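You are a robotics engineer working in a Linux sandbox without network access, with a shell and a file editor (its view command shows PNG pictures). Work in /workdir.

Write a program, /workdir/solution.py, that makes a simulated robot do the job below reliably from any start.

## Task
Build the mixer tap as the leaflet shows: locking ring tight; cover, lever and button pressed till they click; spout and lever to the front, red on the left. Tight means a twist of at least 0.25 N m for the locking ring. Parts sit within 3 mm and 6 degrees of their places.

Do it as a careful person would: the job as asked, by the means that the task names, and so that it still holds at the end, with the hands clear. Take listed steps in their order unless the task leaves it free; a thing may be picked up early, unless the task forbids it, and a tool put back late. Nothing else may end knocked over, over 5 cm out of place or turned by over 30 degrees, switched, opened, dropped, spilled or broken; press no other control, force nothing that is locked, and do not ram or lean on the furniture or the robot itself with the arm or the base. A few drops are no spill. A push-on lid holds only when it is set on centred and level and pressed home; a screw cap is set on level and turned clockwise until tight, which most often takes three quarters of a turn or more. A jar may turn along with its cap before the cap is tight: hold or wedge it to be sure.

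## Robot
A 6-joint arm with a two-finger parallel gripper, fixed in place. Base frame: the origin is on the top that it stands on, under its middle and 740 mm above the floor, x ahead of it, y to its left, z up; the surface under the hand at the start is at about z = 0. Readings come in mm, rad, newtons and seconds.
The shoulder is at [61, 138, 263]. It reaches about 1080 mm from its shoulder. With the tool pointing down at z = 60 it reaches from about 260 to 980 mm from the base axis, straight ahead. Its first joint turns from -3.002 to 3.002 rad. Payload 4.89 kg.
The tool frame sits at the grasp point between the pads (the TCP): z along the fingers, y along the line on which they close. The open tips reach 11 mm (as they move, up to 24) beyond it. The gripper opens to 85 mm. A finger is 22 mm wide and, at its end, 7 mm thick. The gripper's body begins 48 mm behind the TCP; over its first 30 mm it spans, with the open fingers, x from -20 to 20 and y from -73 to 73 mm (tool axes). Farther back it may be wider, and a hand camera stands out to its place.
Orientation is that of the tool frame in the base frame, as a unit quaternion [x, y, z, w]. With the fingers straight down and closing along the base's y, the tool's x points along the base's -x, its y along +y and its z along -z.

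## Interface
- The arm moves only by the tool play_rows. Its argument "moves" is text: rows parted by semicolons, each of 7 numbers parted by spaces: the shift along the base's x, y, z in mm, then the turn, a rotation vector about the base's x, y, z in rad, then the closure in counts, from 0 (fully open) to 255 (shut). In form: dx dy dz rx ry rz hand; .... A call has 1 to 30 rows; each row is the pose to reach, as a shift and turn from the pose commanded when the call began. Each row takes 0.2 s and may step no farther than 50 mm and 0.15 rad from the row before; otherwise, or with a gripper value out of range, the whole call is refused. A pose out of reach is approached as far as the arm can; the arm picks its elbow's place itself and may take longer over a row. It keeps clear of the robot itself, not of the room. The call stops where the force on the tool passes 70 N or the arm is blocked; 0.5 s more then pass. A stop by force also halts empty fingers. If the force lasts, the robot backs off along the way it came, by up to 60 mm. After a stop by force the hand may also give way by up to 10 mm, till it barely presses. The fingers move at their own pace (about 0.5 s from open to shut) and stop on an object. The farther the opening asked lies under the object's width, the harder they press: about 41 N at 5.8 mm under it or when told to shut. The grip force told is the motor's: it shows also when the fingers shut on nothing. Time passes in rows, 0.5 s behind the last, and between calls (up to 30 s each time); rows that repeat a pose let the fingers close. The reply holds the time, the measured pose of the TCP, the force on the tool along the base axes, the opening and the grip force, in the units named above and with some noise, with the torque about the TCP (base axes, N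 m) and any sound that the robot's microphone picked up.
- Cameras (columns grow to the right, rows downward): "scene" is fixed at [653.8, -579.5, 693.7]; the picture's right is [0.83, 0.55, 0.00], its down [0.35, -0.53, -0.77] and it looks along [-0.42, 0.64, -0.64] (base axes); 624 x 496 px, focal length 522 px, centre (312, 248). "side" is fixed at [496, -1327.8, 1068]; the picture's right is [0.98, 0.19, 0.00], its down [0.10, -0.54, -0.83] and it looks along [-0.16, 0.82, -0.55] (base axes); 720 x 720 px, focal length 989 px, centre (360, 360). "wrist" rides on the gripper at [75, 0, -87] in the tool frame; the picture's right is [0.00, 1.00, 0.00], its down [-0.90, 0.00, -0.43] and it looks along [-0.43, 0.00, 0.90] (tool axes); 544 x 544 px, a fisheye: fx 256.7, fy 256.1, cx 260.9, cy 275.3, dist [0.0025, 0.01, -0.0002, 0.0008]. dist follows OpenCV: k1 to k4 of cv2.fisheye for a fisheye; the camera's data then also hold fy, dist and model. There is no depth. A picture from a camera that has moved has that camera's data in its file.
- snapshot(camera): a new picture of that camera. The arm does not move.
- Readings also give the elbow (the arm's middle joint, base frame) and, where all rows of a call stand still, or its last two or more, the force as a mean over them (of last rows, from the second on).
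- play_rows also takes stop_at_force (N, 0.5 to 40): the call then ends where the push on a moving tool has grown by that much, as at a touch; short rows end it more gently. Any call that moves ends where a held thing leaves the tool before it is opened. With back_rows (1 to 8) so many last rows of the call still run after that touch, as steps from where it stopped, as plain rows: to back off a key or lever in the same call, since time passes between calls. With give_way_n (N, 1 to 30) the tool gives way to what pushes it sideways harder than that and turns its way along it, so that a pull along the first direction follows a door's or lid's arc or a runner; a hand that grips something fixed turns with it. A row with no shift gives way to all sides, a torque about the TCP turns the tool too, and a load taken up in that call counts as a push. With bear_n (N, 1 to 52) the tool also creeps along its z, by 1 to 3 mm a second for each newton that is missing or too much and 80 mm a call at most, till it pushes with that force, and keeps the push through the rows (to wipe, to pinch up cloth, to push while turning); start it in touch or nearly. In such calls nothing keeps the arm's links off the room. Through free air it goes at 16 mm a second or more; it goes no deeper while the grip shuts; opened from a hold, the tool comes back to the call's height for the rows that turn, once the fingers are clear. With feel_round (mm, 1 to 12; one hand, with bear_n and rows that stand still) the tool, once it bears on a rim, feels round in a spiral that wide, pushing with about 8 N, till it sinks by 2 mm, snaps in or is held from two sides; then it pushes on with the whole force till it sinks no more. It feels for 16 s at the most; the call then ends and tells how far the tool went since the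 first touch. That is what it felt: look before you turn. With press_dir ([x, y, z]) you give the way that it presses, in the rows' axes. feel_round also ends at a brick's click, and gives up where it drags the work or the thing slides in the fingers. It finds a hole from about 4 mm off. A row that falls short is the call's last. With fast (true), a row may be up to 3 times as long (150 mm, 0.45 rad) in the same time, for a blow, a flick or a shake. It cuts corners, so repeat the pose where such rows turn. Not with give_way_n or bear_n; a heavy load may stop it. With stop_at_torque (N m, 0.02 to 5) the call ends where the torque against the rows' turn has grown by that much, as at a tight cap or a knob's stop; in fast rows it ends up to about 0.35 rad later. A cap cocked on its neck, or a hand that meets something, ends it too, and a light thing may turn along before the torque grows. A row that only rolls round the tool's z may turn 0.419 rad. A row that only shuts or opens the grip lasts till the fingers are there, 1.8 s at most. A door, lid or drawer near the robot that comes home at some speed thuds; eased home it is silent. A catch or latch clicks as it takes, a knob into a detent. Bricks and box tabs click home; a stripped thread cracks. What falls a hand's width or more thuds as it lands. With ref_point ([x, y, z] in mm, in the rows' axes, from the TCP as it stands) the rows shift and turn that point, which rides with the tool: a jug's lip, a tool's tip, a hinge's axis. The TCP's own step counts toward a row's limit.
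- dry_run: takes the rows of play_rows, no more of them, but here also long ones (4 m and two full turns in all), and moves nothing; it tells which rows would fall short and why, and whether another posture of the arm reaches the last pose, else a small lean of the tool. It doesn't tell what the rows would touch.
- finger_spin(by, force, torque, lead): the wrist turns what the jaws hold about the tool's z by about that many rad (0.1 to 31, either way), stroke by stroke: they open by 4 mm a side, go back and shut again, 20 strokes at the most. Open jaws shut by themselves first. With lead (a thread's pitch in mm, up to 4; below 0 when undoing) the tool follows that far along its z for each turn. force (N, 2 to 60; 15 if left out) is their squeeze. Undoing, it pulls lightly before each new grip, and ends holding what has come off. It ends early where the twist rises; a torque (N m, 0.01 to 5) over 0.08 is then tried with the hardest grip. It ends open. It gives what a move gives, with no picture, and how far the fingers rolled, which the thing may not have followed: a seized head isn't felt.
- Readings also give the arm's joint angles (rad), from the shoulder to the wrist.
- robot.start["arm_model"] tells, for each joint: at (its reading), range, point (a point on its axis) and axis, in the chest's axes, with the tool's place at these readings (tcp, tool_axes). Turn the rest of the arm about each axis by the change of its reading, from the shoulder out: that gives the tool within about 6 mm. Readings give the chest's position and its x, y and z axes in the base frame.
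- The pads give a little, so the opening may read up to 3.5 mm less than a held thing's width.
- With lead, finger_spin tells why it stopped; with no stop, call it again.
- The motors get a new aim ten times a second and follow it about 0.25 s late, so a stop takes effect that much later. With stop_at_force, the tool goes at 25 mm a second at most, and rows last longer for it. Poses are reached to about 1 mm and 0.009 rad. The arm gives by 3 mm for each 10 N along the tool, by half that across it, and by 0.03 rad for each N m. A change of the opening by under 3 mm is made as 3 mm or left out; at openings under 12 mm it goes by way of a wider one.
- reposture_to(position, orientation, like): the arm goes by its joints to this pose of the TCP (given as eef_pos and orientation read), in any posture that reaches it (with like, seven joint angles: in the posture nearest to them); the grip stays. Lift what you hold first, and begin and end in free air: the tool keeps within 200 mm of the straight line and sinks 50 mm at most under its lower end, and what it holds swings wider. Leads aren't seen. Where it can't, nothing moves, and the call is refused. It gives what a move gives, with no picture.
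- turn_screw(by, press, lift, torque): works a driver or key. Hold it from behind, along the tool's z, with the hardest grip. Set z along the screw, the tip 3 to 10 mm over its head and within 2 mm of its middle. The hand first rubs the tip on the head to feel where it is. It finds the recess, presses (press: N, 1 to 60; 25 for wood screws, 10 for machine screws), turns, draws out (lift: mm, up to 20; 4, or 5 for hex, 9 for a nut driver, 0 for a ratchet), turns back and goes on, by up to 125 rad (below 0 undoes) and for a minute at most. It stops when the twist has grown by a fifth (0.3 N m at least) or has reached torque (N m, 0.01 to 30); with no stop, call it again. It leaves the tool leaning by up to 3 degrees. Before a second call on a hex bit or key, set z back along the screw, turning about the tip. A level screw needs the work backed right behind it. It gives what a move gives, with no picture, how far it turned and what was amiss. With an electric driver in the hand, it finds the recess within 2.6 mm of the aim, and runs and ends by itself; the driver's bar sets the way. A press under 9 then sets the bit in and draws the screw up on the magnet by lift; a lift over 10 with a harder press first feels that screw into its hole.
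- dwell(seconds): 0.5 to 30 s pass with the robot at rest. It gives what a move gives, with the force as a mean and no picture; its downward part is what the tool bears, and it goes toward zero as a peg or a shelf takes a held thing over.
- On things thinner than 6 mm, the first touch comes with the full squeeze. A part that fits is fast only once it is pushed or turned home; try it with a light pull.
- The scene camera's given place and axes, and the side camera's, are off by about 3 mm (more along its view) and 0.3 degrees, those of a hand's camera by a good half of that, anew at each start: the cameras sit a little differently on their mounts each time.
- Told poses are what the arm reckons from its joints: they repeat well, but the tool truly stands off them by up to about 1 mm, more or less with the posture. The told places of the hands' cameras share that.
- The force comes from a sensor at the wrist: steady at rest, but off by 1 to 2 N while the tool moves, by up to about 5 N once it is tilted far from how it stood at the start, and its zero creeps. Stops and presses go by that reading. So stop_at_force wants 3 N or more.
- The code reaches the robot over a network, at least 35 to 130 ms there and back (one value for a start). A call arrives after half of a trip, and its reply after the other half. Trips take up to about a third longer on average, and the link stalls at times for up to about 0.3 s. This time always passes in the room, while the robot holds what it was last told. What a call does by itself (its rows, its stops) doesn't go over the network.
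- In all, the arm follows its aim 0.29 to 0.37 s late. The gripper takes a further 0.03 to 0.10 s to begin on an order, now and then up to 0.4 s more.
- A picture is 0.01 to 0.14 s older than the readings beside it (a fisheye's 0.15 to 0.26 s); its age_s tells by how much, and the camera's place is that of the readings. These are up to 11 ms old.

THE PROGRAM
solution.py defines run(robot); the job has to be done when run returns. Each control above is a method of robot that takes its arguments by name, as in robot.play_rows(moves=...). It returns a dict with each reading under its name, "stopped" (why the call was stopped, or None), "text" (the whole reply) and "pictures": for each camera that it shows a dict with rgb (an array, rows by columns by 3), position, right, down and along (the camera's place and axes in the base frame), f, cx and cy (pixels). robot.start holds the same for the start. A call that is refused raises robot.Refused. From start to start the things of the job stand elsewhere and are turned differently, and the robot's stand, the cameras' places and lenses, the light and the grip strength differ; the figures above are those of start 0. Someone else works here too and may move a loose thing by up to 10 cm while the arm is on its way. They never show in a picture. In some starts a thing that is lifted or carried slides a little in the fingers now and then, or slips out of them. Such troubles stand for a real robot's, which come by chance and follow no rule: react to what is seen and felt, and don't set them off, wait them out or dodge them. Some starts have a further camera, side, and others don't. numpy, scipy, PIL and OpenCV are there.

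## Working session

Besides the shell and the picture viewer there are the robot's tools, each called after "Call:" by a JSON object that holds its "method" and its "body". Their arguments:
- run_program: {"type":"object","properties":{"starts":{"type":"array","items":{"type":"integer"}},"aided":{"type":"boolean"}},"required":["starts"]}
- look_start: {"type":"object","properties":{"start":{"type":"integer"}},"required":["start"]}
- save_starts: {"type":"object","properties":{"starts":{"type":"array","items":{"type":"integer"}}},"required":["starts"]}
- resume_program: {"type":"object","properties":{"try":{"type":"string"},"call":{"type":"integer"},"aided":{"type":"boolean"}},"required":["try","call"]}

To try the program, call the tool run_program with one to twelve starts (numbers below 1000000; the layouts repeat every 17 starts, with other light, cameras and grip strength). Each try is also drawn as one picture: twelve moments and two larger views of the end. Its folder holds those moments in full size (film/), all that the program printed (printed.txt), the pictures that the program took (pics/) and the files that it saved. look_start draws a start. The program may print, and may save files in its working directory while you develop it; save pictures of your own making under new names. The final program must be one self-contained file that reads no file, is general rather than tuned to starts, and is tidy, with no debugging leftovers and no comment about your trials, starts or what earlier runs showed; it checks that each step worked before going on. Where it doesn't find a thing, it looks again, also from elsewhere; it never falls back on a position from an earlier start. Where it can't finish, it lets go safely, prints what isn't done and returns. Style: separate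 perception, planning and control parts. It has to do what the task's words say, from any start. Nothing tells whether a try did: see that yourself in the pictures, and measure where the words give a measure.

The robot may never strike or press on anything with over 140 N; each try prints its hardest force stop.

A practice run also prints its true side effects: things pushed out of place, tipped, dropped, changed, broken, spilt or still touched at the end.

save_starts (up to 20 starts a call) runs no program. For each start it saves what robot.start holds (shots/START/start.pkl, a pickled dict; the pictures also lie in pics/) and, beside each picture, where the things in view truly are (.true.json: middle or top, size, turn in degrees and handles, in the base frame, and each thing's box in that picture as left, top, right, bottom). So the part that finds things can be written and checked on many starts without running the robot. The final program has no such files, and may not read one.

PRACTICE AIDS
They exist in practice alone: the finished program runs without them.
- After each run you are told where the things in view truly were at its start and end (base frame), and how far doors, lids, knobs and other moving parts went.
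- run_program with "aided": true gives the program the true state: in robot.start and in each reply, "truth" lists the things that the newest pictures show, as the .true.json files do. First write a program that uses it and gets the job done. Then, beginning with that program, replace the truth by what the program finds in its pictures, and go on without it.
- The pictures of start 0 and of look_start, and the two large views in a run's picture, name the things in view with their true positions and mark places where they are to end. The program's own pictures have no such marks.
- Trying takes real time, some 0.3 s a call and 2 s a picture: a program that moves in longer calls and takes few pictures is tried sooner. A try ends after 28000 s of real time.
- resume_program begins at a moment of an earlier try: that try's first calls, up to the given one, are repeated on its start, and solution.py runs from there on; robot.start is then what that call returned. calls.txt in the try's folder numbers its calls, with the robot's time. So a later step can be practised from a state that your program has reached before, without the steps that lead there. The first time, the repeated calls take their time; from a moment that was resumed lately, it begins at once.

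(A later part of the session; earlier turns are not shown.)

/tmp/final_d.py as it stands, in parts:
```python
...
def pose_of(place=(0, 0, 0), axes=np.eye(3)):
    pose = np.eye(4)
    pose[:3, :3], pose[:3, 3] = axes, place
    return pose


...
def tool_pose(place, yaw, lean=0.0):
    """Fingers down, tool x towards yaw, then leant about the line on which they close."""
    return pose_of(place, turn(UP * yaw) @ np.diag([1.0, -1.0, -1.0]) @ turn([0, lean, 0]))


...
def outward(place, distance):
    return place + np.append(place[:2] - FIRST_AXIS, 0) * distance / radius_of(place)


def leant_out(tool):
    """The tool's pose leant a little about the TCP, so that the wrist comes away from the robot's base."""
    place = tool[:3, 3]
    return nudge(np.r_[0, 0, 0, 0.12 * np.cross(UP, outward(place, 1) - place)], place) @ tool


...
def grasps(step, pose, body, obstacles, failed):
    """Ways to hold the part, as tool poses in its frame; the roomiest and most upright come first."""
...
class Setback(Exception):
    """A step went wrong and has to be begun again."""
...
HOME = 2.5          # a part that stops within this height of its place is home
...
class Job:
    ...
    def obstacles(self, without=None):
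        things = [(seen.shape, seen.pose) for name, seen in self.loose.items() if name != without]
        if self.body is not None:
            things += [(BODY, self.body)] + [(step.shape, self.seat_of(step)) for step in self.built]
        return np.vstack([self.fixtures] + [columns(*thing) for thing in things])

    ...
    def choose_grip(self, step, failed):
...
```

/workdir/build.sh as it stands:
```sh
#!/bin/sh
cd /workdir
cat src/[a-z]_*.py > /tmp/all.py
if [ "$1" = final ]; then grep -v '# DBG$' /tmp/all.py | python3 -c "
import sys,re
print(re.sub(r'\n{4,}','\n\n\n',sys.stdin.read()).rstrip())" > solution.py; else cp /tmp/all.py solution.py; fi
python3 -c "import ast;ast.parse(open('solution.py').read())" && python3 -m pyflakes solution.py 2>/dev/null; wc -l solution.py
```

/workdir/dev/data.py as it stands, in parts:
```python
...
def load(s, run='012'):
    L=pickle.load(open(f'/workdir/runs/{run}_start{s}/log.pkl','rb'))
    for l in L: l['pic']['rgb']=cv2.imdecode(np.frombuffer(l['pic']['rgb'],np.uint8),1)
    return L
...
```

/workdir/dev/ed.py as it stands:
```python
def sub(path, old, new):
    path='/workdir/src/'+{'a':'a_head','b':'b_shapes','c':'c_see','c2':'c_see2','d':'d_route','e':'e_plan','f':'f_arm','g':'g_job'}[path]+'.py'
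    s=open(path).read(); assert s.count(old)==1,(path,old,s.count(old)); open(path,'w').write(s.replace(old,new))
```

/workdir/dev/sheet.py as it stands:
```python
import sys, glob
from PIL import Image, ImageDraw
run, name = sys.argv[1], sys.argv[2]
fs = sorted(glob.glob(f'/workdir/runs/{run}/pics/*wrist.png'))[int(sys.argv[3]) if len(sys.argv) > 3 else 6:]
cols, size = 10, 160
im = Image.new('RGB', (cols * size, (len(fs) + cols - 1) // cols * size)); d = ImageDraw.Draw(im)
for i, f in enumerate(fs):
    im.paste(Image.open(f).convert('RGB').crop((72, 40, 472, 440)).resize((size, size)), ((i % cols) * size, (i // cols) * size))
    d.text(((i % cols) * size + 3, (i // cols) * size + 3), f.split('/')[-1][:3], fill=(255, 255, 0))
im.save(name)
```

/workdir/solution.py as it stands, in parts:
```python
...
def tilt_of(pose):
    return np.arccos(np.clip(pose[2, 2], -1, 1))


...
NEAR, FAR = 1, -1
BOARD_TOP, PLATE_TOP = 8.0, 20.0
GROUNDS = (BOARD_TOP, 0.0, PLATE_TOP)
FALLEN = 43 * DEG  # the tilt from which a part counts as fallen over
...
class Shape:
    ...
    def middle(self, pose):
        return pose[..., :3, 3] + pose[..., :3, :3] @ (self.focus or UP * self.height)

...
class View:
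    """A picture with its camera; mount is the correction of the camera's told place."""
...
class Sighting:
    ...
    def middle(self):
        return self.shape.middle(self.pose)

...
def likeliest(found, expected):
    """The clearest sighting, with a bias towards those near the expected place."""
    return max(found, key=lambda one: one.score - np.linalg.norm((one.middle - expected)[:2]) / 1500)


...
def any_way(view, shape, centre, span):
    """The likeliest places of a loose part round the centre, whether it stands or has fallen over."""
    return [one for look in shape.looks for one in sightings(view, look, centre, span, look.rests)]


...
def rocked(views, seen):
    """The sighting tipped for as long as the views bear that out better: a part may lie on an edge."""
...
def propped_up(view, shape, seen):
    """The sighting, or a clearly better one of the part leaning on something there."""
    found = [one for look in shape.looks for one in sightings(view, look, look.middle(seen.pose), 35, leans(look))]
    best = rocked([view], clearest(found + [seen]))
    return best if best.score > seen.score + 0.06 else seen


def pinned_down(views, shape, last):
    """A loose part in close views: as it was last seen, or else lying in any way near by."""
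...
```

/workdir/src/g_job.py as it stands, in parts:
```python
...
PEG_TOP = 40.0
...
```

Call:
{"method": "resume_program", "body": {"try": "071_start188", "call": 36}}

```text
start 188: the program ran to its end; ended at 47 s after 32 calls; force stops 0; side effects: none; picture: runs/074_start188/film.png
truly, at the start (base frame, mm): slip ring middle [214.0, 236.0, 19.0], turned -79.0 degrees; swivel spout middle [318.0, 128.0, 35.0], turned -79.0 degrees; ceramic cartridge middle [383.0, 235.0, 44.0], turned -178.0 degrees; locking ring middle [211.0, -307.0, 21.0], turned 67.0 degrees; dome cover middle [242.0, -429.0, 23.0], turned -97.0 degrees; tap lever middle [366.0, -468.0, 30.0], turned -54.0 degrees; index button middle [241.0, -507.0, 16.0], turned -102.0 degrees; leaflet middle [561.0, -82.0, 133.0], turned -90.0 degrees; tap body middle [331.0, -120.0, 53.0], turned -90.0 degrees
truly, at the end (base frame, mm): slip ring middle [214.0, 236.0, 19.0], turned -79.0 degrees; swivel spout middle [318.0, 128.0, 35.0], turned -79.0 degrees; ceramic cartridge middle [383.0, 235.0, 44.0], turned -178.0 degrees; locking ring middle [211.0, -307.0, 21.0], turned 67.0 degrees; dome cover middle [242.0, -429.0, 23.0], turned -97.0 degrees; tap lever middle [366.0, -468.0, 30.0], turned -54.0 degrees; index button middle [241.0, -507.0, 16.0], turned -102.0 degrees; spout board middle [285.0, 183.0, 19.0], turned -79.0 degrees; tap body middle [331.0, -120.0, 53.0], turned -90.0 degrees
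eet the robot's body; short by 9.0 mm and 0.0 rad; no clear pos
2 19 would fall short: row 1 (row 1: the arm would meet the robot's body; short by 11.0 mm and 0.0 rad; no clear po
2 20 would fall short: row 1 (row 1: the arm would meet the robot's body; short by 11.0 mm and 0.0 rad; no clear po
2 22 would fall short: row 1 (row 1: the arm would meet the robot's body; short by 13.0 mm and 0.0 rad; no clear po
2 25 would fall short: row 1 (row 1: the arm would meet the robot's body; short by 15.0 mm and 0.0 rad; no clear po
2 28 would fall short: row 1 (row 1: the arm would meet the robot's body; short by 18.0 mm and 0.0 rad; no clear po
4 14 would fall short: row 1 (row 1: the arm would meet the robot's body; short by 8.0 mm and 0.0 rad; no clear pos
4 16 would fall short: row 1 (row 1: the arm would meet the robot's body; short by 10.0 mm and 0.0 rad; no clear po
4 18 would fall short: row 1 (row 1: the arm would meet the robot's body; short by 12.0 mm and 0.0 rad; no clear po
4 19 would fall short: row 1 (row 1: the arm would meet the robot's body; short by 12.0 mm and 0.0 rad; no clear po
4 20 would fall short: row 1 (row 1: the arm would meet the robot's body; short by 13.0 mm and 0.0 rad; no clear po
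4 22 would fall short: row 1 (row 1: the arm would meet the robot's body; short by 15.0 mm and 0.0 rad; no clear po
4 25 would fall short: row 1 (row 1: the arm would meet the robot's body; short by 18.0 mm and 0.0 rad; no clear po
4 28 would fall short: row 1 (row 1: the arm would meet the robot's body; short by 20.0 mm and 0.0 rad; no clear po
8 14 would fall short: row 1 (row 1: the arm would meet the robot's body; short by 11.0 mm and 0.0 rad; no clear po
8 16 would fall short: row 1 (row 1: the arm would meet the robot's body; short by 13.0 mm and 0.0 rad; no clear po
8 18 would fall short: row 1 (row 1: the arm would meet the robot's body; short by 15.0 mm and 0.0 rad; no clear po
8 19 would fall short: row 1 (row 1: the arm would meet the robot's body; short by 16.0 mm and 0.0 rad; no clear po
8 20 would fall short: row 1 (row 1: the arm would meet the robot's body; short by 16.0 mm and 0.0 rad; no clear po
8 22 would fall short: row 1 (row 1: the arm would meet the robot's body; short by 18.0 mm and 0.0 rad; no clear po
8 25 would fall short: row 1 (row 1: the arm would meet the robot's body; short by 21.0 mm and 0.0 rad; no clear po
8 28 would fall short: row 1 (row 1: the arm would meet the robot's body; short by 23.0 mm and 0.0 rad; no clear po
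```

```bash
cd /workdir; cp /tmp/final_d.py solution.py; cmp solution.py runs/071_start191/solution.py && echo restored; grep -n -A13 "def choose_grip" src/g_job.py; grep -n -A18 "def take" src/g_job.py
```

```text
restored
242:    def choose_grip(self, step, failed):
243-        pose = self.loose[step.shape.name].pose
244-        for grip in grasps(step, pose, self.body, self.obstacles(without=step.shape.name), failed):
245-            tool = pose @ grip
246-            at_tap = over_tap(step, np.linalg.inv(grip), self.body, step.release)
247-            if self.can_carry(tool, at_tap, step.width):
248-                log('   grip yaw %.0f lean %.0f room %.1f' % (heading(grip) / DEG, np.arccos(min(1, -grip[2, 2])) / DEG, clearance(apply(tool, hand_points(step.opening)), self.obstacles(step.shape.name))))  # DBG
249-                return grip
250-        if step.shape is SPOUT:
251-            self.stand_up(step, failed)
252-        raise Setback(f"the {step.shape.name} lay out of reach")
253-
254-    def approach(self, step, failed):
255-        """Brings the hand over the standing part and makes sure that it is still there; gives the grip."""
293:    def take(self, step, failed):
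294-        """Picks the part up; grasps that go wrong are noted in failed, so that others are tried next."""
295-        arm, shape = self.arm, step.shape
296-        grip = self.approach(step, failed)
297-        tool, axis = self.loose[shape.name].pose @ grip, self.loose[shape.name].pose[:3, 2]
298-        arm.asked = step.opening
299-        arm.follow([shifted(tool, axis * (shape.height - step.tips + 12))], 15.0)
300-        arm.lower(tool[2, 3] - min(1.5, step.tips - 1.5), 4, 3.0, axis)
301-        if arm.z > tool[2, 3] + HOME or arm.push > 3:
302-            failed.append(tool)
303-            raise Setback(f"the fingers met something beside the {shape.name}")
304-        arm.send([tool] * 2)
305-        self.close_on(shape, tool, step.width, 3, failed)
306-        held = self.load.pose
307-        arm.follow([levelled(shape, arm.pose @ held) @ np.linalg.inv(held)], 4.0)
308-        self.check_load(step)
309-        if not self.back_out():
310-            raise Setback(f"the {shape.name} was not lifted")
311-
```

```bash
cd /workdir; head -12 runs/074_start188/printed.txt | cut -c1-130; sed -n 26,36p runs/071_start188/calls.txt
```

```text
0 14 every row is in reach
0 16 every row is in reach
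0 18 would fall short: row 1 (row 1: the arm would meet the robot's body; short by 3.0 mm and 0.0 rad; no clear pos
0 19 would fall short: row 1 (row 1: the arm would meet the robot's body; short by 5.0 mm and 0.0 rad; no clear pos
0 20 would fall short: row 1 (row 1: the arm would meet the robot's body; short by 6.0 mm and 0.0 rad; no clear pos
0 22 would fall short: row 1 (row 1: the arm would meet the robot's body; short by 8.0 mm and 0.0 rad; no clear pos
0 25 would fall short: row 1 (row 1: the arm would meet the robot's body; short by 11.0 mm and 0.0 rad; no clear po
0 28 would fall short: row 1 (row 1: the arm would meet the robot's body; short by 14.0 mm and 0.0 rad; no clear po
2 14 would fall short: row 1 (row 1: the arm would meet the robot's body; short by 5.0 mm and 0.0 rad; no clear pos
2 16 would fall short: row 1 (row 1: the arm would meet the robot's body; short by 7.0 mm and 0.0 rad; no clear pos
2 18 would fall short: row 1 (row 1: the arm would meet the robot's body; short by 9.0 mm and 0.0 rad; no clear pos
2 19 would fall short: row 1 (row 1: the arm would meet the robot's body; short by 11.0 mm and 0.0 rad; no clear po
26 31.1 s dry_run
27 35.1 s play_rows
28 37.6 s play_rows
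29 37.6 s snapshot
30 37.8 s dry_run
31 40.1 s play_rows
32 40.1 s snapshot
33 40.6 s dry_run
34 43.1 s play_rows
35 43.2 s snapshot
36 44.6 s play_rows
```

```bash
cd /workdir/dev; python3 - <<'EOF'
from ed import sub
sub('g', '''    def choose_grip(self, step, failed):
        pose = self.loose[step.shape.name].pose
        for grip in grasps(step, pose, self.body, self.obstacles(without=step.shape.name), failed):
            tool = pose @ grip
''', '''    def choose_grip(self, step, failed):
        """The best grip in reach; if possible, one that leaves a margin to the robot's own body."""
        pose = self.loose[step.shape.name].pose
        grips = grasps(step, pose, self.body, self.obstacles(without=step.shape.name), failed)
        for margin, grip in product((3, 0), grips):
            tool = drawn_in(pose @ grip, margin)
''')
sub('g', '''        if arm.z > tool[2, 3] + HOME or arm.push > 3:
            failed.append(tool)
            raise Setback(f"the fingers met something beside the {shape.name}")
''', '''        if arm.z > tool[2, 3] + HOME or arm.push > 3:
            failed.append(tool)
            raise Setback(f"the fingers did not get down beside the {shape.name}")
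''')
sub('d', '''def leant_out(tool):
''', '''def drawn_in(tool, distance):
    """The tool's pose this much nearer to the robot's base."""
    return pose_of(outward(tool[:3, 3], -distance), tool[:3, :3])


def leant_out(tool):
''')
EOF
cd /workdir; ./build.sh final; awk 'length>120' solution.py; grep -c "DBG\|pickle" solution.py; diff /tmp/final_d.py solution.py; python3 -c "
import solution as s, numpy as np
print(s.drawn_in(s.tool_pose((214,234,36),0.5),3)[:3,3].round(1))"; rm -rf __pycache__; cp solution.py /tmp/final_e.py
```

```text
1950 solution.py
0
882a883,887
> def drawn_in(tool, distance):
>     """The tool's pose this much nearer to the robot's base."""
>     return pose_of(outward(tool[:3, 3], -distance), tool[:3, :3])
> 
> 
1575a1581
>         """The best grip in reach; if possible, one that leaves a margin to the robot's own body."""
1577,1578c1583,1585
<         for grip in grasps(step, pose, self.body, self.obstacles(without=step.shape.name), failed):
<             tool = pose @ grip
---
>         grips = grasps(step, pose, self.body, self.obstacles(without=step.shape.name), failed)
>         for margin, grip in product((3, 0), grips):
>             tool = drawn_in(pose @ grip, margin)
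1632c1639
<             raise Setback(f"the fingers met something beside the {shape.name}")
---
>             raise Setback(f"the fingers did not get down beside the {shape.name}")
[212.4 231.5  36. ]
```

Call:
{"method": "run_program", "body": {"starts": [186,188,194,195,196,197,198,199,200,201,202,203]}}

```text
start 186: the program ran to its end; ended at 486 s after 293 calls; force stops 0; side effects: none; picture: runs/075_start186/film.png
truly, at the start (base frame, mm): slip ring middle [226.0, 396.0, 19.0], turned -83.0 degrees; swivel spout middle [323.0, 282.0, 35.0], turned -83.0 degrees; ceramic cartridge middle [372.0, 405.0, 44.0], turned 92.0 degrees; locking ring middle [234.0, -193.0, 21.0], turned 112.0 degrees; dome cover middle [234.0, -311.0, 23.0], turned 151.0 degrees; tap lever middle [372.0, -240.0, 30.0], turned 111.0 degrees; index button middle [319.0, -108.0, 16.0], turned -101.0 degrees; spout board middle [293.0, 339.0, 19.0], turned -83.0 degrees; tap body middle [331.0, 80.0, 53.0], turned -90.0 degrees; leaflet middle [551.0, 63.0, 133.0], turned -91.0 degrees
truly, at the end (base frame, mm): slip ring middle [353.0, 81.0, 39.0], turned -128.0 degrees; swivel spout middle [301.0, 82.0, 70.0], turned -91.0 degrees; ceramic cartridge middle [351.0, 81.0, 111.0], turned -90.0 degrees; locking ring middle [352.0, 81.0, 108.0], turned 171.0 degrees; dome cover middle [352.0, 81.0, 111.0], turned -134.0 degrees; tap lever middle [312.0, 80.0, 153.0], turned -89.0 degrees; index button middle [352.0, 81.0, 160.0], turned -91.0 degrees; tap body middle [330.0, 81.0, 53.0], turned -90.0 degrees; leaflet middle [551.0, 63.0, 133.0], turned -91.0 degrees; spout board middle [293.0, 339.0, 19.0], turned -83.0 degrees; lever board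 middle [314.0, -210.0, 11.0], turned -90.0 degrees
Trying again: the fingers did not get down beside the button.
The tap is built.

start 188: the program ran to its end; ended at 460 s after 239 calls; force stops 0; side effects: none; picture: runs/075_start188/film.png
truly, at the start (base frame, mm): slip ring middle [214.0, 236.0, 19.0], turned -79.0 degrees; swivel spout middle [318.0, 128.0, 35.0], turned -79.0 degrees; ceramic cartridge middle [383.0, 235.0, 44.0], turned -178.0 degrees; locking ring middle [211.0, -307.0, 21.0], turned 67.0 degrees; dome cover middle [242.0, -429.0, 23.0], turned -97.0 degrees; tap lever middle [366.0, -468.0, 30.0], turned -54.0 degrees; index button middle [241.0, -507.0, 16.0], turned -102.0 degrees; leaflet middle [561.0, -82.0, 133.0], turned -90.0 degrees; tap body middle [331.0, -120.0, 53.0], turned -90.0 degrees
truly, at the end (base frame, mm): slip ring middle [353.0, -120.0, 39.0], turned -109.0 degrees; swivel spout middle [302.0, -119.0, 70.0], turned -91.0 degrees; ceramic cartridge middle [374.0, 148.0, 74.0], turned -155.0 degrees; locking ring middle [211.0, -307.0, 21.0], turned 67.0 degrees; dome cover middle [242.0, -429.0, 23.0], turned -97.0 degrees; tap lever middle [366.0, -468.0, 30.0], turned -54.0 degrees; index button middle [241.0, -507.0, 16.0], turned -102.0 degrees; lever board middle [303.0, -425.0, 11.0], turned -97.0 degrees
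Trying again: the arm was stopped on its way.
Stopped: the cartridge is nowhere to be seen. Not done: cartridge, locking ring, cover, lever, button.

start 194: the program ran to its end; ended at 510 s after 267 calls; force stops 0; side effects: none; picture: runs/075_start194/film.png
truly, at the start (base frame, mm): slip ring middle [223.0, 462.0, 19.0], turned -113.0 degrees; swivel spout middle [251.0, 314.0, 35.0], turned -113.0 degrees; ceramic cartridge middle [356.0, 343.0, 44.0], turned -37.0 degrees; locking ring middle [354.0, -147.0, 21.0], turned -86.0 degrees; dome cover middle [234.0, -233.0, 23.0], turned 69.0 degrees; tap lever middle [364.0, -296.0, 30.0], turned 88.0 degrees; index button middle [299.0, -172.0, 16.0], turned 160.0 degrees; spout board middle [253.0, 379.0, 19.0], turned -113.0 degrees; tap body middle [331.0, 80.0, 53.0], turned -90.0 degrees; leaflet middle [558.0, 38.0, 133.0], turned -92.0 degrees
truly, at the end (base frame, mm): slip ring middle [354.0, 79.0, 39.0], turned -178.0 degrees; swivel spout middle [302.0, 81.0, 70.0], turned -92.0 degrees; ceramic cartridge middle [352.0, 79.0, 111.0], turned -89.0 degrees; locking ring middle [353.0, 80.0, 108.0], turned -80.0 degrees; dome cover middle [353.0, 80.0, 111.0], turned 153.0 degrees; tap lever middle [313.0, 79.0, 153.0], turned -90.0 degrees; index button middle [353.0, 79.0, 160.0], turned -91.0 degrees; tap body middle [331.0, 80.0, 53.0], turned -90.0 degrees; leaflet middle [558.0, 38.0, 133.0], turned -92.0 degrees; spout board middle [253.0, 378.0, 19.0], turned -113.0 degrees; lever board middle [304.0, -244.0, 11.0], turned -95.0 degrees
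The tap is built.

start 195: the program ran to its end; ended at 442 s after 266 calls; force stops 0; side effects: none; picture: runs/075_start195/film.png
truly, at the start (base frame, mm): slip ring middle [832.0, -216.0, 19.0], turned 167.0 degrees; swivel spout middle [692.0, -269.0, 35.0], turned 167.0 degrees; ceramic cartridge middle [845.0, -301.0, 44.0], turned 88.0 degrees; locking ring middle [148.0, -252.0, 21.0], turned -10.0 degrees; dome cover middle [236.0, -256.0, 23.0], turned 20.0 degrees; tap lever middle [118.0, -347.0, 30.0], turned 97.0 degrees; index button middle [210.0, -323.0, 16.0], turned -116.0 degrees; tap body middle [480.0, -330.0, 53.0], turned -180.0 degrees; spout board middle [755.0, -260.0, 19.0], turned 167.0 degrees; leaflet middle [449.0, -536.0, 133.0], turned -177.0 degrees
truly, at the end (base frame, mm): slip ring middle [480.0, -354.0, 39.0], turned 134.0 degrees; swivel spout middle [481.0, -302.0, 70.0], turned 179.0 degrees; ceramic cartridge middle [480.0, -352.0, 111.0], turned 180.0 degrees; locking ring middle [480.0, -353.0, 108.0], turned -28.0 degrees; dome cover middle [480.0, -353.0, 111.0], turned 4.0 degrees; tap lever middle [480.0, -313.0, 153.0], turned 179.0 degrees; index button middle [480.0, -353.0, 160.0], turned -178.0 degrees; tap body middle [480.0, -330.0, 53.0], turned 180.0 degrees; leaflet middle [449.0, -536.0, 133.0], turned -177.0 degrees; spout board middle [755.0, -260.0, 19.0], turned 167.0 degrees; lever board middle [198.0, -284.0, 11.0], turned -176.0 degrees
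The tap is built.

start 196: the program ran to its end; ended at 471 s after 256 calls; force stops 0; side effects: none; picture: runs/075_start196/film.png
truly, at the start (base frame, mm): slip ring middle [231.0, 856.0, 19.0], turned -104.0 degrees; swivel spout middle [281.0, 714.0, 35.0], turned -104.0 degrees; ceramic cartridge middle [227.0, 793.0, 44.0], turned -13.0 degrees; locking ring middle [389.0, 302.0, 21.0], turned 99.0 degrees; dome cover middle [397.0, 90.0, 23.0], turned 17.0 degrees; tap lever middle [316.0, 103.0, 30.0], turned -2.0 degrees; index button middle [405.0, 180.0, 16.0], turned 143.0 degrees; leaflet middle [554.0, 481.0, 133.0], turned -89.0 degrees; tap body middle [331.0, 480.0, 53.0], turned -90.0 degrees; lever board middle [309.0, 200.0, 11.0], turned -92.0 degrees
truly, at the end (base frame, mm): slip ring middle [354.0, 479.0, 39.0], turned 166.0 degrees; swivel spout middle [302.0, 480.0, 70.0], turned -91.0 degrees; ceramic cartridge middle [352.0, 479.0, 111.0], turned -90.0 degrees; locking ring middle [353.0, 479.0, 108.0], turned 58.0 degrees; dome cover middle [353.0, 479.0, 111.0], turned 18.0 degrees; tap lever middle [314.0, 480.0, 153.0], turned -91.0 degrees; index button middle [354.0, 479.0, 160.0], turned -88.0 degrees; tap body middle [331.0, 479.0, 53.0], turned -90.0 degrees; leaflet middle [554.0, 481.0, 133.0], turned -89.0 degrees; lever board middle [309.0, 200.0, 11.0], turned -92.0 degrees; spout board middle [274.0, 778.0, 19.0], turned -104.0 degrees
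The tap is built.

start 197: the program ran to its end; ended at 589 s after 325 calls; force stops 0; side effects: none; picture: runs/075_start197/film.png
truly, at the start (base frame, mm): slip ring middle [240.0, 418.0, 19.0], turned -104.0 degrees; swivel spout middle [291.0, 277.0, 35.0], turned -104.0 degrees; ceramic cartridge middle [357.0, 343.0, 44.0], turned 136.0 degrees; locking ring middle [322.0, -113.0, 21.0], turned 3.0 degrees; dome cover middle [407.0, -217.0, 23.0], turned 0.0 degrees; tap lever middle [379.0, -324.0, 30.0], turned 58.0 degrees; index button middle [321.0, -234.0, 16.0], turned 152.0 degrees; lever board middle [299.0, -200.0, 11.0], turned -93.0 degrees; leaflet middle [551.0, 83.0, 133.0], turned -90.0 degrees
truly, at the end (base frame, mm): slip ring middle [354.0, 78.0, 39.0], turned -149.0 degrees; swivel spout middle [302.0, 79.0, 70.0], turned -92.0 degrees; ceramic cartridge middle [352.0, 79.0, 111.0], turned -92.0 degrees; locking ring middle [353.0, 78.0, 108.0], turned 20.0 degrees; dome cover middle [353.0, 78.0, 111.0], turned -19.0 degrees; tap lever middle [313.0, 80.0, 153.0], turned -92.0 degrees; index button middle [353.0, 79.0, 160.0], turned -87.0 degrees; tap body middle [330.0, 79.0, 53.0], turned -91.0 degrees; leaflet middle [551.0, 83.0, 133.0], turned -90.0 degrees; spout board middle [283.0, 341.0, 19.0], turned -104.0 degrees; lever board middle [299.0, -200.0, 11.0], turned -93.0 degrees
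Trying again: the locking ring sits too crooked in the fingers.
Trying again: the fingers did not get down beside the lever.
The tap is built.

start 198: the program ran to its end; ended at 518 s after 272 calls; force stops 0; side effects: none; picture: runs/075_start198/film.png
truly, at the start (base frame, mm): slip ring middle [235.0, 315.0, 19.0], turned -84.0 degrees; swivel spout middle [330.0, 200.0, 35.0], turned -84.0 degrees; ceramic cartridge middle [305.0, 276.0, 44.0], turned -133.0 degrees; locking ring middle [381.0, -287.0, 21.0], turned 25.0 degrees; dome cover middle [285.0, -306.0, 23.0], turned 64.0 degrees; tap lever middle [345.0, -390.0, 30.0], turned -87.0 degrees; index button middle [235.0, -387.0, 16.0], turned -119.0 degrees; lever board middle [311.0, -312.0, 11.0], turned -87.0 degrees; tap body middle [331.0, -20.0, 53.0], turned -90.0 degrees
truly, at the end (base frame, mm): slip ring middle [354.0, -20.0, 39.0], turned -97.0 degrees; swivel spout middle [302.0, -19.0, 70.0], turned -91.0 degrees; ceramic cartridge middle [352.0, -20.0, 111.0], turned -89.0 degrees; locking ring middle [353.0, -19.0, 108.0], turned 38.0 degrees; dome cover middle [353.0, -19.0, 111.0], turned 138.0 degrees; tap lever middle [314.0, -20.0, 153.0], turned -89.0 degrees; index button middle [354.0, -20.0, 160.0], turned -90.0 degrees; tap body middle [331.0, -20.0, 53.0], turned -90.0 degrees; leaflet middle [558.0, -24.0, 133.0], turned -91.0 degrees; spout board middle [301.0, 257.0, 19.0], turned -84.0 degrees; lever board middle [311.0, -312.0, 11.0], turned -87.0 degrees
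Trying again: the arm was stopped on its way.
The tap is built.

start 199: the program ran to its end; ended at 463 s after 251 calls; force stops 0; side effects: none; picture: runs/075_start199/film.png
truly, at the start (base frame, mm): slip ring middle [245.0, 264.0, 19.0], turned -96.0 degrees; swivel spout middle [316.0, 131.0, 35.0], turned -95.0 degrees; ceramic cartridge middle [363.0, 209.0, 44.0], turned -21.0 degrees; locking ring middle [291.0, -370.0, 21.0], turned -15.0 degrees; dome cover middle [231.0, -510.0, 23.0], turned 98.0 degrees; tap lever middle [350.0, -485.0, 30.0], turned -90.0 degrees; index button middle [387.0, -427.0, 16.0], turned 160.0 degrees; spout board middle [299.0, 193.0, 19.0], turned -96.0 degrees; leaflet middle [552.0, -120.0, 133.0], turned -90.0 degrees; tap body middle [331.0, -120.0, 53.0], turned -90.0 degrees
truly, at the end (base frame, mm): slip ring middle [354.0, -119.0, 39.0], turned -125.0 degrees; swivel spout middle [302.0, -119.0, 70.0], turned -91.0 degrees; ceramic cartridge middle [352.0, -120.0, 111.0], turned -91.0 degrees; locking ring middle [353.0, -120.0, 108.0], turned 32.0 degrees; dome cover middle [353.0, -120.0, 111.0], turned -146.0 degrees; tap lever middle [314.0, -120.0, 153.0], turned -90.0 degrees; index button middle [354.0, -120.0, 160.0], turned -90.0 degrees; tap body middle [331.0, -120.0, 53.0], turned -90.0 degrees; leaflet middle [552.0, -120.0, 133.0], turned -90.0 degrees; lever board middle [320.0, -405.0, 11.0], turned -90.0 degrees; spout board middle [298.0, 193.0, 19.0], turned -96.0 degrees
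The tap is built.

start 200: the program ran to its end; ended at 614 s after 344 calls; force stops 0; side effects: none; picture: runs/075_start200/film.png
truly, at the start (base frame, mm): slip ring middle [-6.0, 321.0, 19.0], turned -49.0 degrees; swivel spout middle [138.0, 280.0, 35.0], turned -49.0 degrees; ceramic cartridge middle [89.0, 441.0, 44.0], turned 136.0 degrees; locking ring middle [496.0, 10.0, 21.0], turned 53.0 degrees; dome cover middle [470.0, -131.0, 23.0], turned -173.0 degrees; tap lever middle [562.0, -103.0, 30.0], turned -133.0 degrees; index button middle [412.0, -67.0, 16.0], turned -89.0 degrees; lever board middle [486.0, -97.0, 11.0], turned -38.0 degrees; leaflet middle [522.0, 250.0, 133.0], turned -39.0 degrees; tap body middle [319.0, 149.0, 53.0], turned -45.0 degrees
truly, at the end (base frame, mm): slip ring middle [335.0, 166.0, 39.0], turned -83.0 degrees; swivel spout middle [298.0, 130.0, 70.0], turned -45.0 degrees; ceramic cartridge middle [333.0, 165.0, 111.0], turned -44.0 degrees; locking ring middle [334.0, 166.0, 108.0], turned 75.0 degrees; dome cover middle [334.0, 166.0, 111.0], turned -82.0 degrees; tap lever middle [306.0, 137.0, 153.0], turned -44.0 degrees; index button middle [334.0, 166.0, 160.0], turned -45.0 degrees; tap body middle [318.0, 150.0, 53.0], turned -45.0 degrees; leaflet middle [522.0, 250.0, 133.0], turned -39.0 degrees; spout board middle [82.0, 310.0, 19.0], turned -49.0 degrees; lever board middle [486.0, -97.0, 11.0], turned -38.0 degrees
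Trying again: the fingers did not close on the locking ring.
Trying again: the arm was stopped on its way.
Trying again: the arm was stopped on its way.
The tap is built.

start 201: the program ran to its end; ended at 421 s after 245 calls; force stops 0; side effects: none; picture: runs/075_start201/film.png
truly, at the start (base frame, mm): slip ring middle [779.0, -245.0, 19.0], turned -179.0 degrees; swivel spout middle [656.0, -331.0, 35.0], turned -179.0 degrees; ceramic cartridge middle [720.0, -320.0, 44.0], turned -84.0 degrees; locking ring middle [275.0, -398.0, 21.0], turned 123.0 degrees; dome cover middle [260.0, -239.0, 23.0], turned -18.0 degrees; tap lever middle [147.0, -393.0, 30.0], turned -37.0 degrees; index button middle [287.0, -311.0, 16.0], turned -69.0 degrees; tap body middle [480.0, -331.0, 53.0], turned 180.0 degrees; leaflet middle [480.0, -552.0, 133.0], turned 180.0 degrees; lever board middle [188.0, -316.0, 11.0], turned -180.0 degrees; spout board middle [715.0, -306.0, 19.0], turned -179.0 degrees
truly, at the end (base frame, mm): slip ring middle [480.0, -353.0, 39.0], turned 90.0 degrees; swivel spout middle [480.0, -302.0, 70.0], turned 179.0 degrees; ceramic cartridge middle [480.0, -352.0, 111.0], turned 180.0 degrees; locking ring middle [480.0, -353.0, 108.0], turned 98.0 degrees; dome cover middle [480.0, -353.0, 111.0], turned -33.0 degrees; tap lever middle [480.0, -313.0, 153.0], turned -180.0 degrees; index button middle [480.0, -353.0, 160.0], turned 179.0 degrees; tap body middle [480.0, -331.0, 53.0], turned 180.0 degrees; leaflet middle [480.0, -552.0, 133.0], turned 180.0 degrees; spout board middle [715.0, -306.0, 19.0], turned -179.0 degrees; lever board middle [188.0, -316.0, 11.0], turned -180.0 degrees
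The tap is built.

start 202: the program ran to its end; ended at 582 s after 380 calls; force stops 0; side effects: none; picture: runs/075_start202/film.png
truly, at the start (base frame, mm): slip ring middle [253.0, 525.0, 19.0], turned -89.0 degrees; swivel spout middle [339.0, 402.0, 35.0], turned -88.0 degrees; ceramic cartridge middle [291.0, 463.0, 44.0], turned 71.0 degrees; locking ring middle [236.0, -90.0, 21.0], turned -143.0 degrees; dome cover middle [364.0, -104.0, 23.0], turned -178.0 degrees; tap lever middle [373.0, -197.0, 30.0], turned 98.0 degrees; index button middle [429.0, -93.0, 16.0], turned -135.0 degrees; leaflet middle [558.0, 187.0, 133.0], turned -92.0 degrees; tap body middle [331.0, 180.0, 53.0], turned -90.0 degrees; spout board middle [315.0, 461.0, 19.0], turned -89.0 degrees
truly, at the end (base frame, mm): slip ring middle [353.0, 181.0, 39.0], turned 151.0 degrees; swivel spout middle [302.0, 181.0, 70.0], turned -91.0 degrees; ceramic cartridge middle [352.0, 181.0, 111.0], turned -90.0 degrees; locking ring middle [353.0, 181.0, 108.0], turned -98.0 degrees; dome cover middle [353.0, 181.0, 111.0], turned -142.0 degrees; tap lever middle [313.0, 180.0, 153.0], turned -89.0 degrees; index button middle [353.0, 181.0, 160.0], turned -89.0 degrees; tap body middle [330.0, 181.0, 53.0], turned -90.0 degrees; leaflet middle [558.0, 187.0, 133.0], turned -92.0 degrees; spout board middle [315.0, 461.0, 19.0], turned -89.0 degrees; lever board middle [320.0, -105.0, 11.0], turned -90.0 degrees
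The tap is built.

start 203: the program ran to its end; ended at 462 s after 287 calls; force stops 0; side effects: none; picture: runs/075_start203/film.png
truly, at the start (base frame, mm): slip ring middle [226.0, 396.0, 19.0], turned -83.0 degrees; swivel spout middle [322.0, 282.0, 35.0], turned -83.0 degrees; ceramic cartridge middle [372.0, 405.0, 44.0], turned 92.0 degrees; locking ring middle [234.0, -193.0, 21.0], turned 112.0 degrees; dome cover middle [234.0, -311.0, 23.0], turned 151.0 degrees; tap lever middle [372.0, -240.0, 30.0], turned 111.0 degrees; index button middle [319.0, -108.0, 16.0], turned -101.0 degrees; leaflet middle [551.0, 64.0, 133.0], turned -91.0 degrees; lever board middle [314.0, -210.0, 11.0], turned -90.0 degrees; tap body middle [331.0, 80.0, 53.0], turned -90.0 degrees
truly, at the end (base frame, mm): slip ring middle [353.0, 80.0, 39.0], turned -134.0 degrees; swivel spout middle [302.0, 81.0, 70.0], turned -91.0 degrees; ceramic cartridge middle [352.0, 80.0, 111.0], turned -90.0 degrees; locking ring middle [353.0, 80.0, 108.0], turned 154.0 degrees; dome cover middle [353.0, 80.0, 111.0], turned -122.0 degrees; tap lever middle [313.0, 81.0, 153.0], turned -91.0 degrees; index button middle [353.0, 80.0, 160.0], turned -91.0 degrees; tap body middle [330.0, 80.0, 53.0], turned -90.0 degrees; leaflet middle [551.0, 64.0, 133.0], turned -91.0 degrees; spout board middle [293.0, 339.0, 19.0], turned -83.0 degrees; lever board middle [314.0, -210.0, 11.0], turned -90.0 degrees
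The tap is built.
```

```bash
cd /workdir; python3 dev/sheet.py 075_start188 /tmp/s188b.png 16; python3 dev/sheet.py 075_start200 /tmp/s200.png; python3 dev/sheet.py 075_start198 /tmp/s198.png;  python3 dev/sheet.py 075_start197 /tmp/s197.png; grep -n "GROUNDS\|PEG_TOP" src/*.py | grep -v DBG; for s in 186 $(seq 194 203); do echo -n "$s:$(ls runs/075_start$s/pics/*wrist.png | wc -l) "; done
```

```text
src/b_shapes.py:10:GROUNDS = (BOARD_TOP, 0.0, PLATE_TOP)
src/c_see2.py:113:def sightings(view, shape, centre, span, rests, grounds=GROUNDS[:1]):
src/c_see2.py:160:        guesses += sightings(view, look, look.middle(last.pose), 25, look.rests, GROUNDS)
src/c_see2.py:274:    for ground, rest in product(GROUNDS, seen.shape.rests):
src/g_job.py:6:PEG_TOP = 40.0
src/g_job.py:45:        tallest = max([PEG_TOP] + [BOARD_TOP + step.shape.height for step in STEPS if step not in self.built])
src/g_job.py:85:        obstacles = np.vstack([self.obstacles(), everywhere(PEG_TOP)])
src/g_job.py:365:                if arm.follow(self.way_to(shifted(tool, UP * PEG_TOP)), 25.0):
186:45 194:44 195:43 196:43 197:52 198:47 199:43 200:61 201:42 202:57 203:42 
```

View /tmp/s188b.png

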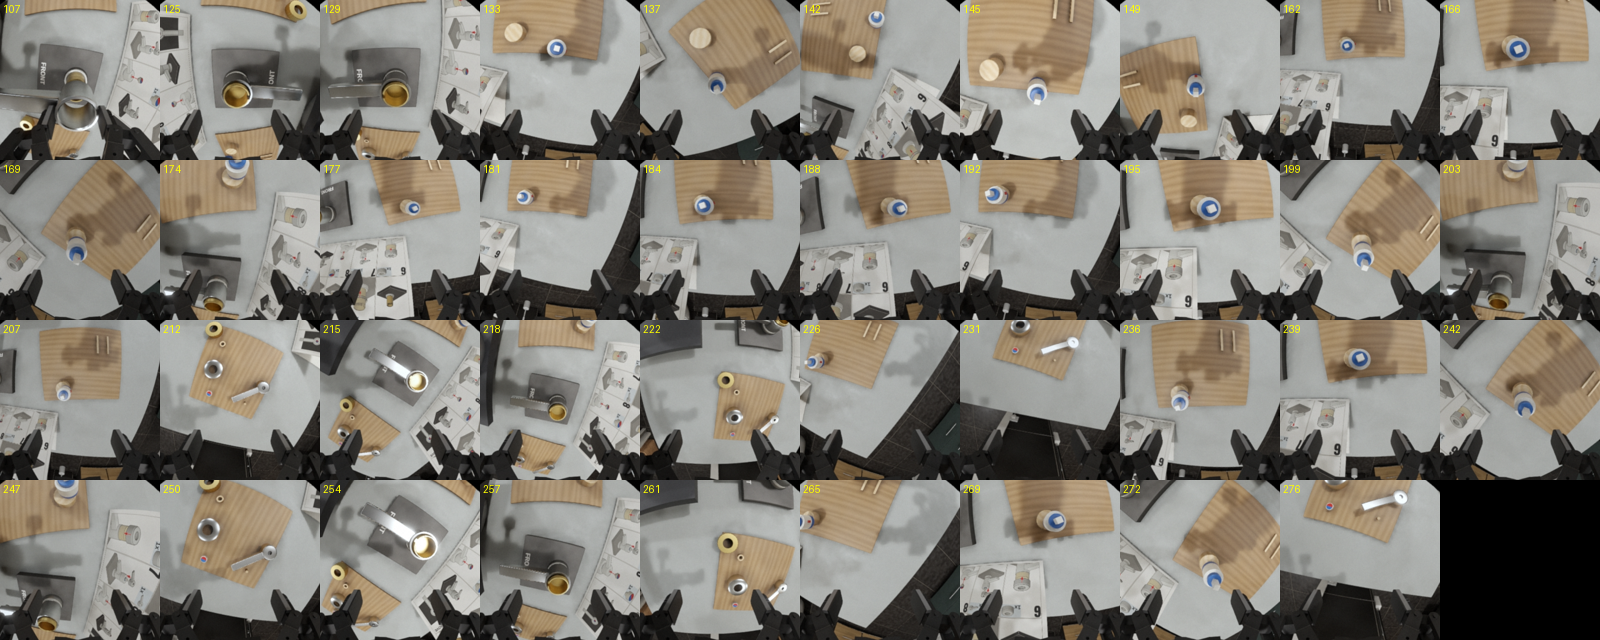

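```bash
cd /workdir/dev; grep -n "PEG_TOP" ../src/*.py; python3 - <<'EOF'
from ed import sub
sub('b', "BOARD_TOP, PLATE_TOP = 8.0, 20.0\nGROUNDS = (BOARD_TOP, 0.0, PLATE_TOP)", "BOARD_TOP, PLATE_TOP, PEG_TOP = 8.0, 20.0, 38.0\nGROUNDS = (BOARD_TOP, 0.0, PLATE_TOP, PEG_TOP)  # what a loose part may stand on")
import re
p='/workdir/src/g_job.py'; t=open(p).read()
t=t.replace("PEG_TOP = 40.0\n","@@\n").replace("PEG_TOP","OVER_PEGS").replace("@@\n","OVER_PEGS = PEG_TOP + 2\n")
open(p,'w').write(t)
EOF
cd /workdir; ./build.sh final; awk 'length>120' solution.py; grep -c "DBG\|pickle" solution.py; diff /tmp/final_e.py solution.py; cp solution.py /tmp/final_f.py
cat > /tmp/t.py <<'EOF'
import sys, json, time, importlib, numpy as np
from PIL import Image
sys.dont_write_bytecode = True
sys.path.insert(0, '/tmp')
for name in ('final_e', 'final_f'):
    s = importlib.import_module(name)
    def view(n):
        d = json.load(open(f'/workdir/runs/075_start188/pics/{n}_wrist.json'))
        d['rgb'] = np.asarray(Image.open(f'/workdir/runs/075_start188/pics/{n}_wrist.png').convert('RGB'))
        return s.View(d)
    for search, looks in ((162, (166, 169)), (192, (195, 199)), (236, (239, 242))):
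        t = time.time()
        v = view(search); place = np.array([375., 170, 0])
        found = [s.rocked([v], o) for o in s.any_way(v, s.CARTRIDGE, place, 200)]
        lead = s.propped_up(v, s.CARTRIDGE, s.likeliest(found, place))
        seen = s.pinned_down([view(n) for n in looks], s.CARTRIDGE, lead)
        print(name, search, 'lead', lead.middle.round(), '%.2f' % lead.score, '->', seen.pose[:3, 3].round(1), 'tilt %.0f score %.2f' % (s.tilt_of(seen.pose) / s.DEG, seen.score), '%.1fs' % (time.time() - t))
EOF
python3 /tmp/t.py
```

```text
../src/g_job.py:6:PEG_TOP = 40.0
../src/g_job.py:45:        tallest = max([PEG_TOP] + [BOARD_TOP + step.shape.height for step in STEPS if step not in self.built])
../src/g_job.py:85:        obstacles = np.vstack([self.obstacles(), everywhere(PEG_TOP)])
../src/g_job.py:365:                if arm.follow(self.way_to(shifted(tool, UP * PEG_TOP)), 25.0):
1950 solution.py
0
93,94c93,94
< BOARD_TOP, PLATE_TOP = 8.0, 20.0
< GROUNDS = (BOARD_TOP, 0.0, PLATE_TOP)
---
> BOARD_TOP, PLATE_TOP, PEG_TOP = 8.0, 20.0, 38.0
> GROUNDS = (BOARD_TOP, 0.0, PLATE_TOP, PEG_TOP)  # what a loose part may stand on
1354c1354
< PEG_TOP = 40.0
---
> OVER_PEGS = PEG_TOP + 2
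1393c1393
<         tallest = max([PEG_TOP] + [BOARD_TOP + step.shape.height for step in STEPS if step not in self.built])
---
>         tallest = max([OVER_PEGS] + [BOARD_TOP + step.shape.height for step in STEPS if step not in self.built])
1433c1433
<         obstacles = np.vstack([self.obstacles(), everywhere(PEG_TOP)])
---
>         obstacles = np.vstack([self.obstacles(), everywhere(OVER_PEGS)])
1698c1698
<                 if arm.follow(self.way_to(shifted(tool, UP * PEG_TOP)), 25.0):
---
>                 if arm.follow(self.way_to(shifted(tool, UP * OVER_PEGS)), 25.0):
final_e 162 lead [372. 145.  78.] 0.53 -> [377.8 166.5  18.9] tilt 14 score 0.24 11.0s
final_e 192 lead [373. 128.  81.] 0.47 -> [380.4 164.3  19.5] tilt 12 score 0.29 15.2s
final_e 236 lead [389. 143.  79.] 0.39 -> [378.6 163.1  20.3] tilt 12 score 0.20 14.3s
final_f 162 lead [372. 145.  78.] 0.53 -> [374.  146.9  39.3] tilt 0 score 0.38 11.5s
final_f 192 lead [373. 128.  81.] 0.47 -> [373.9 146.9  39.2] tilt 0 score 0.64 15.2s
final_f 236 lead [389. 143.  79.] 0.39 -> [373.9 147.   38.5] tilt 1 score 0.30 15.2s
```

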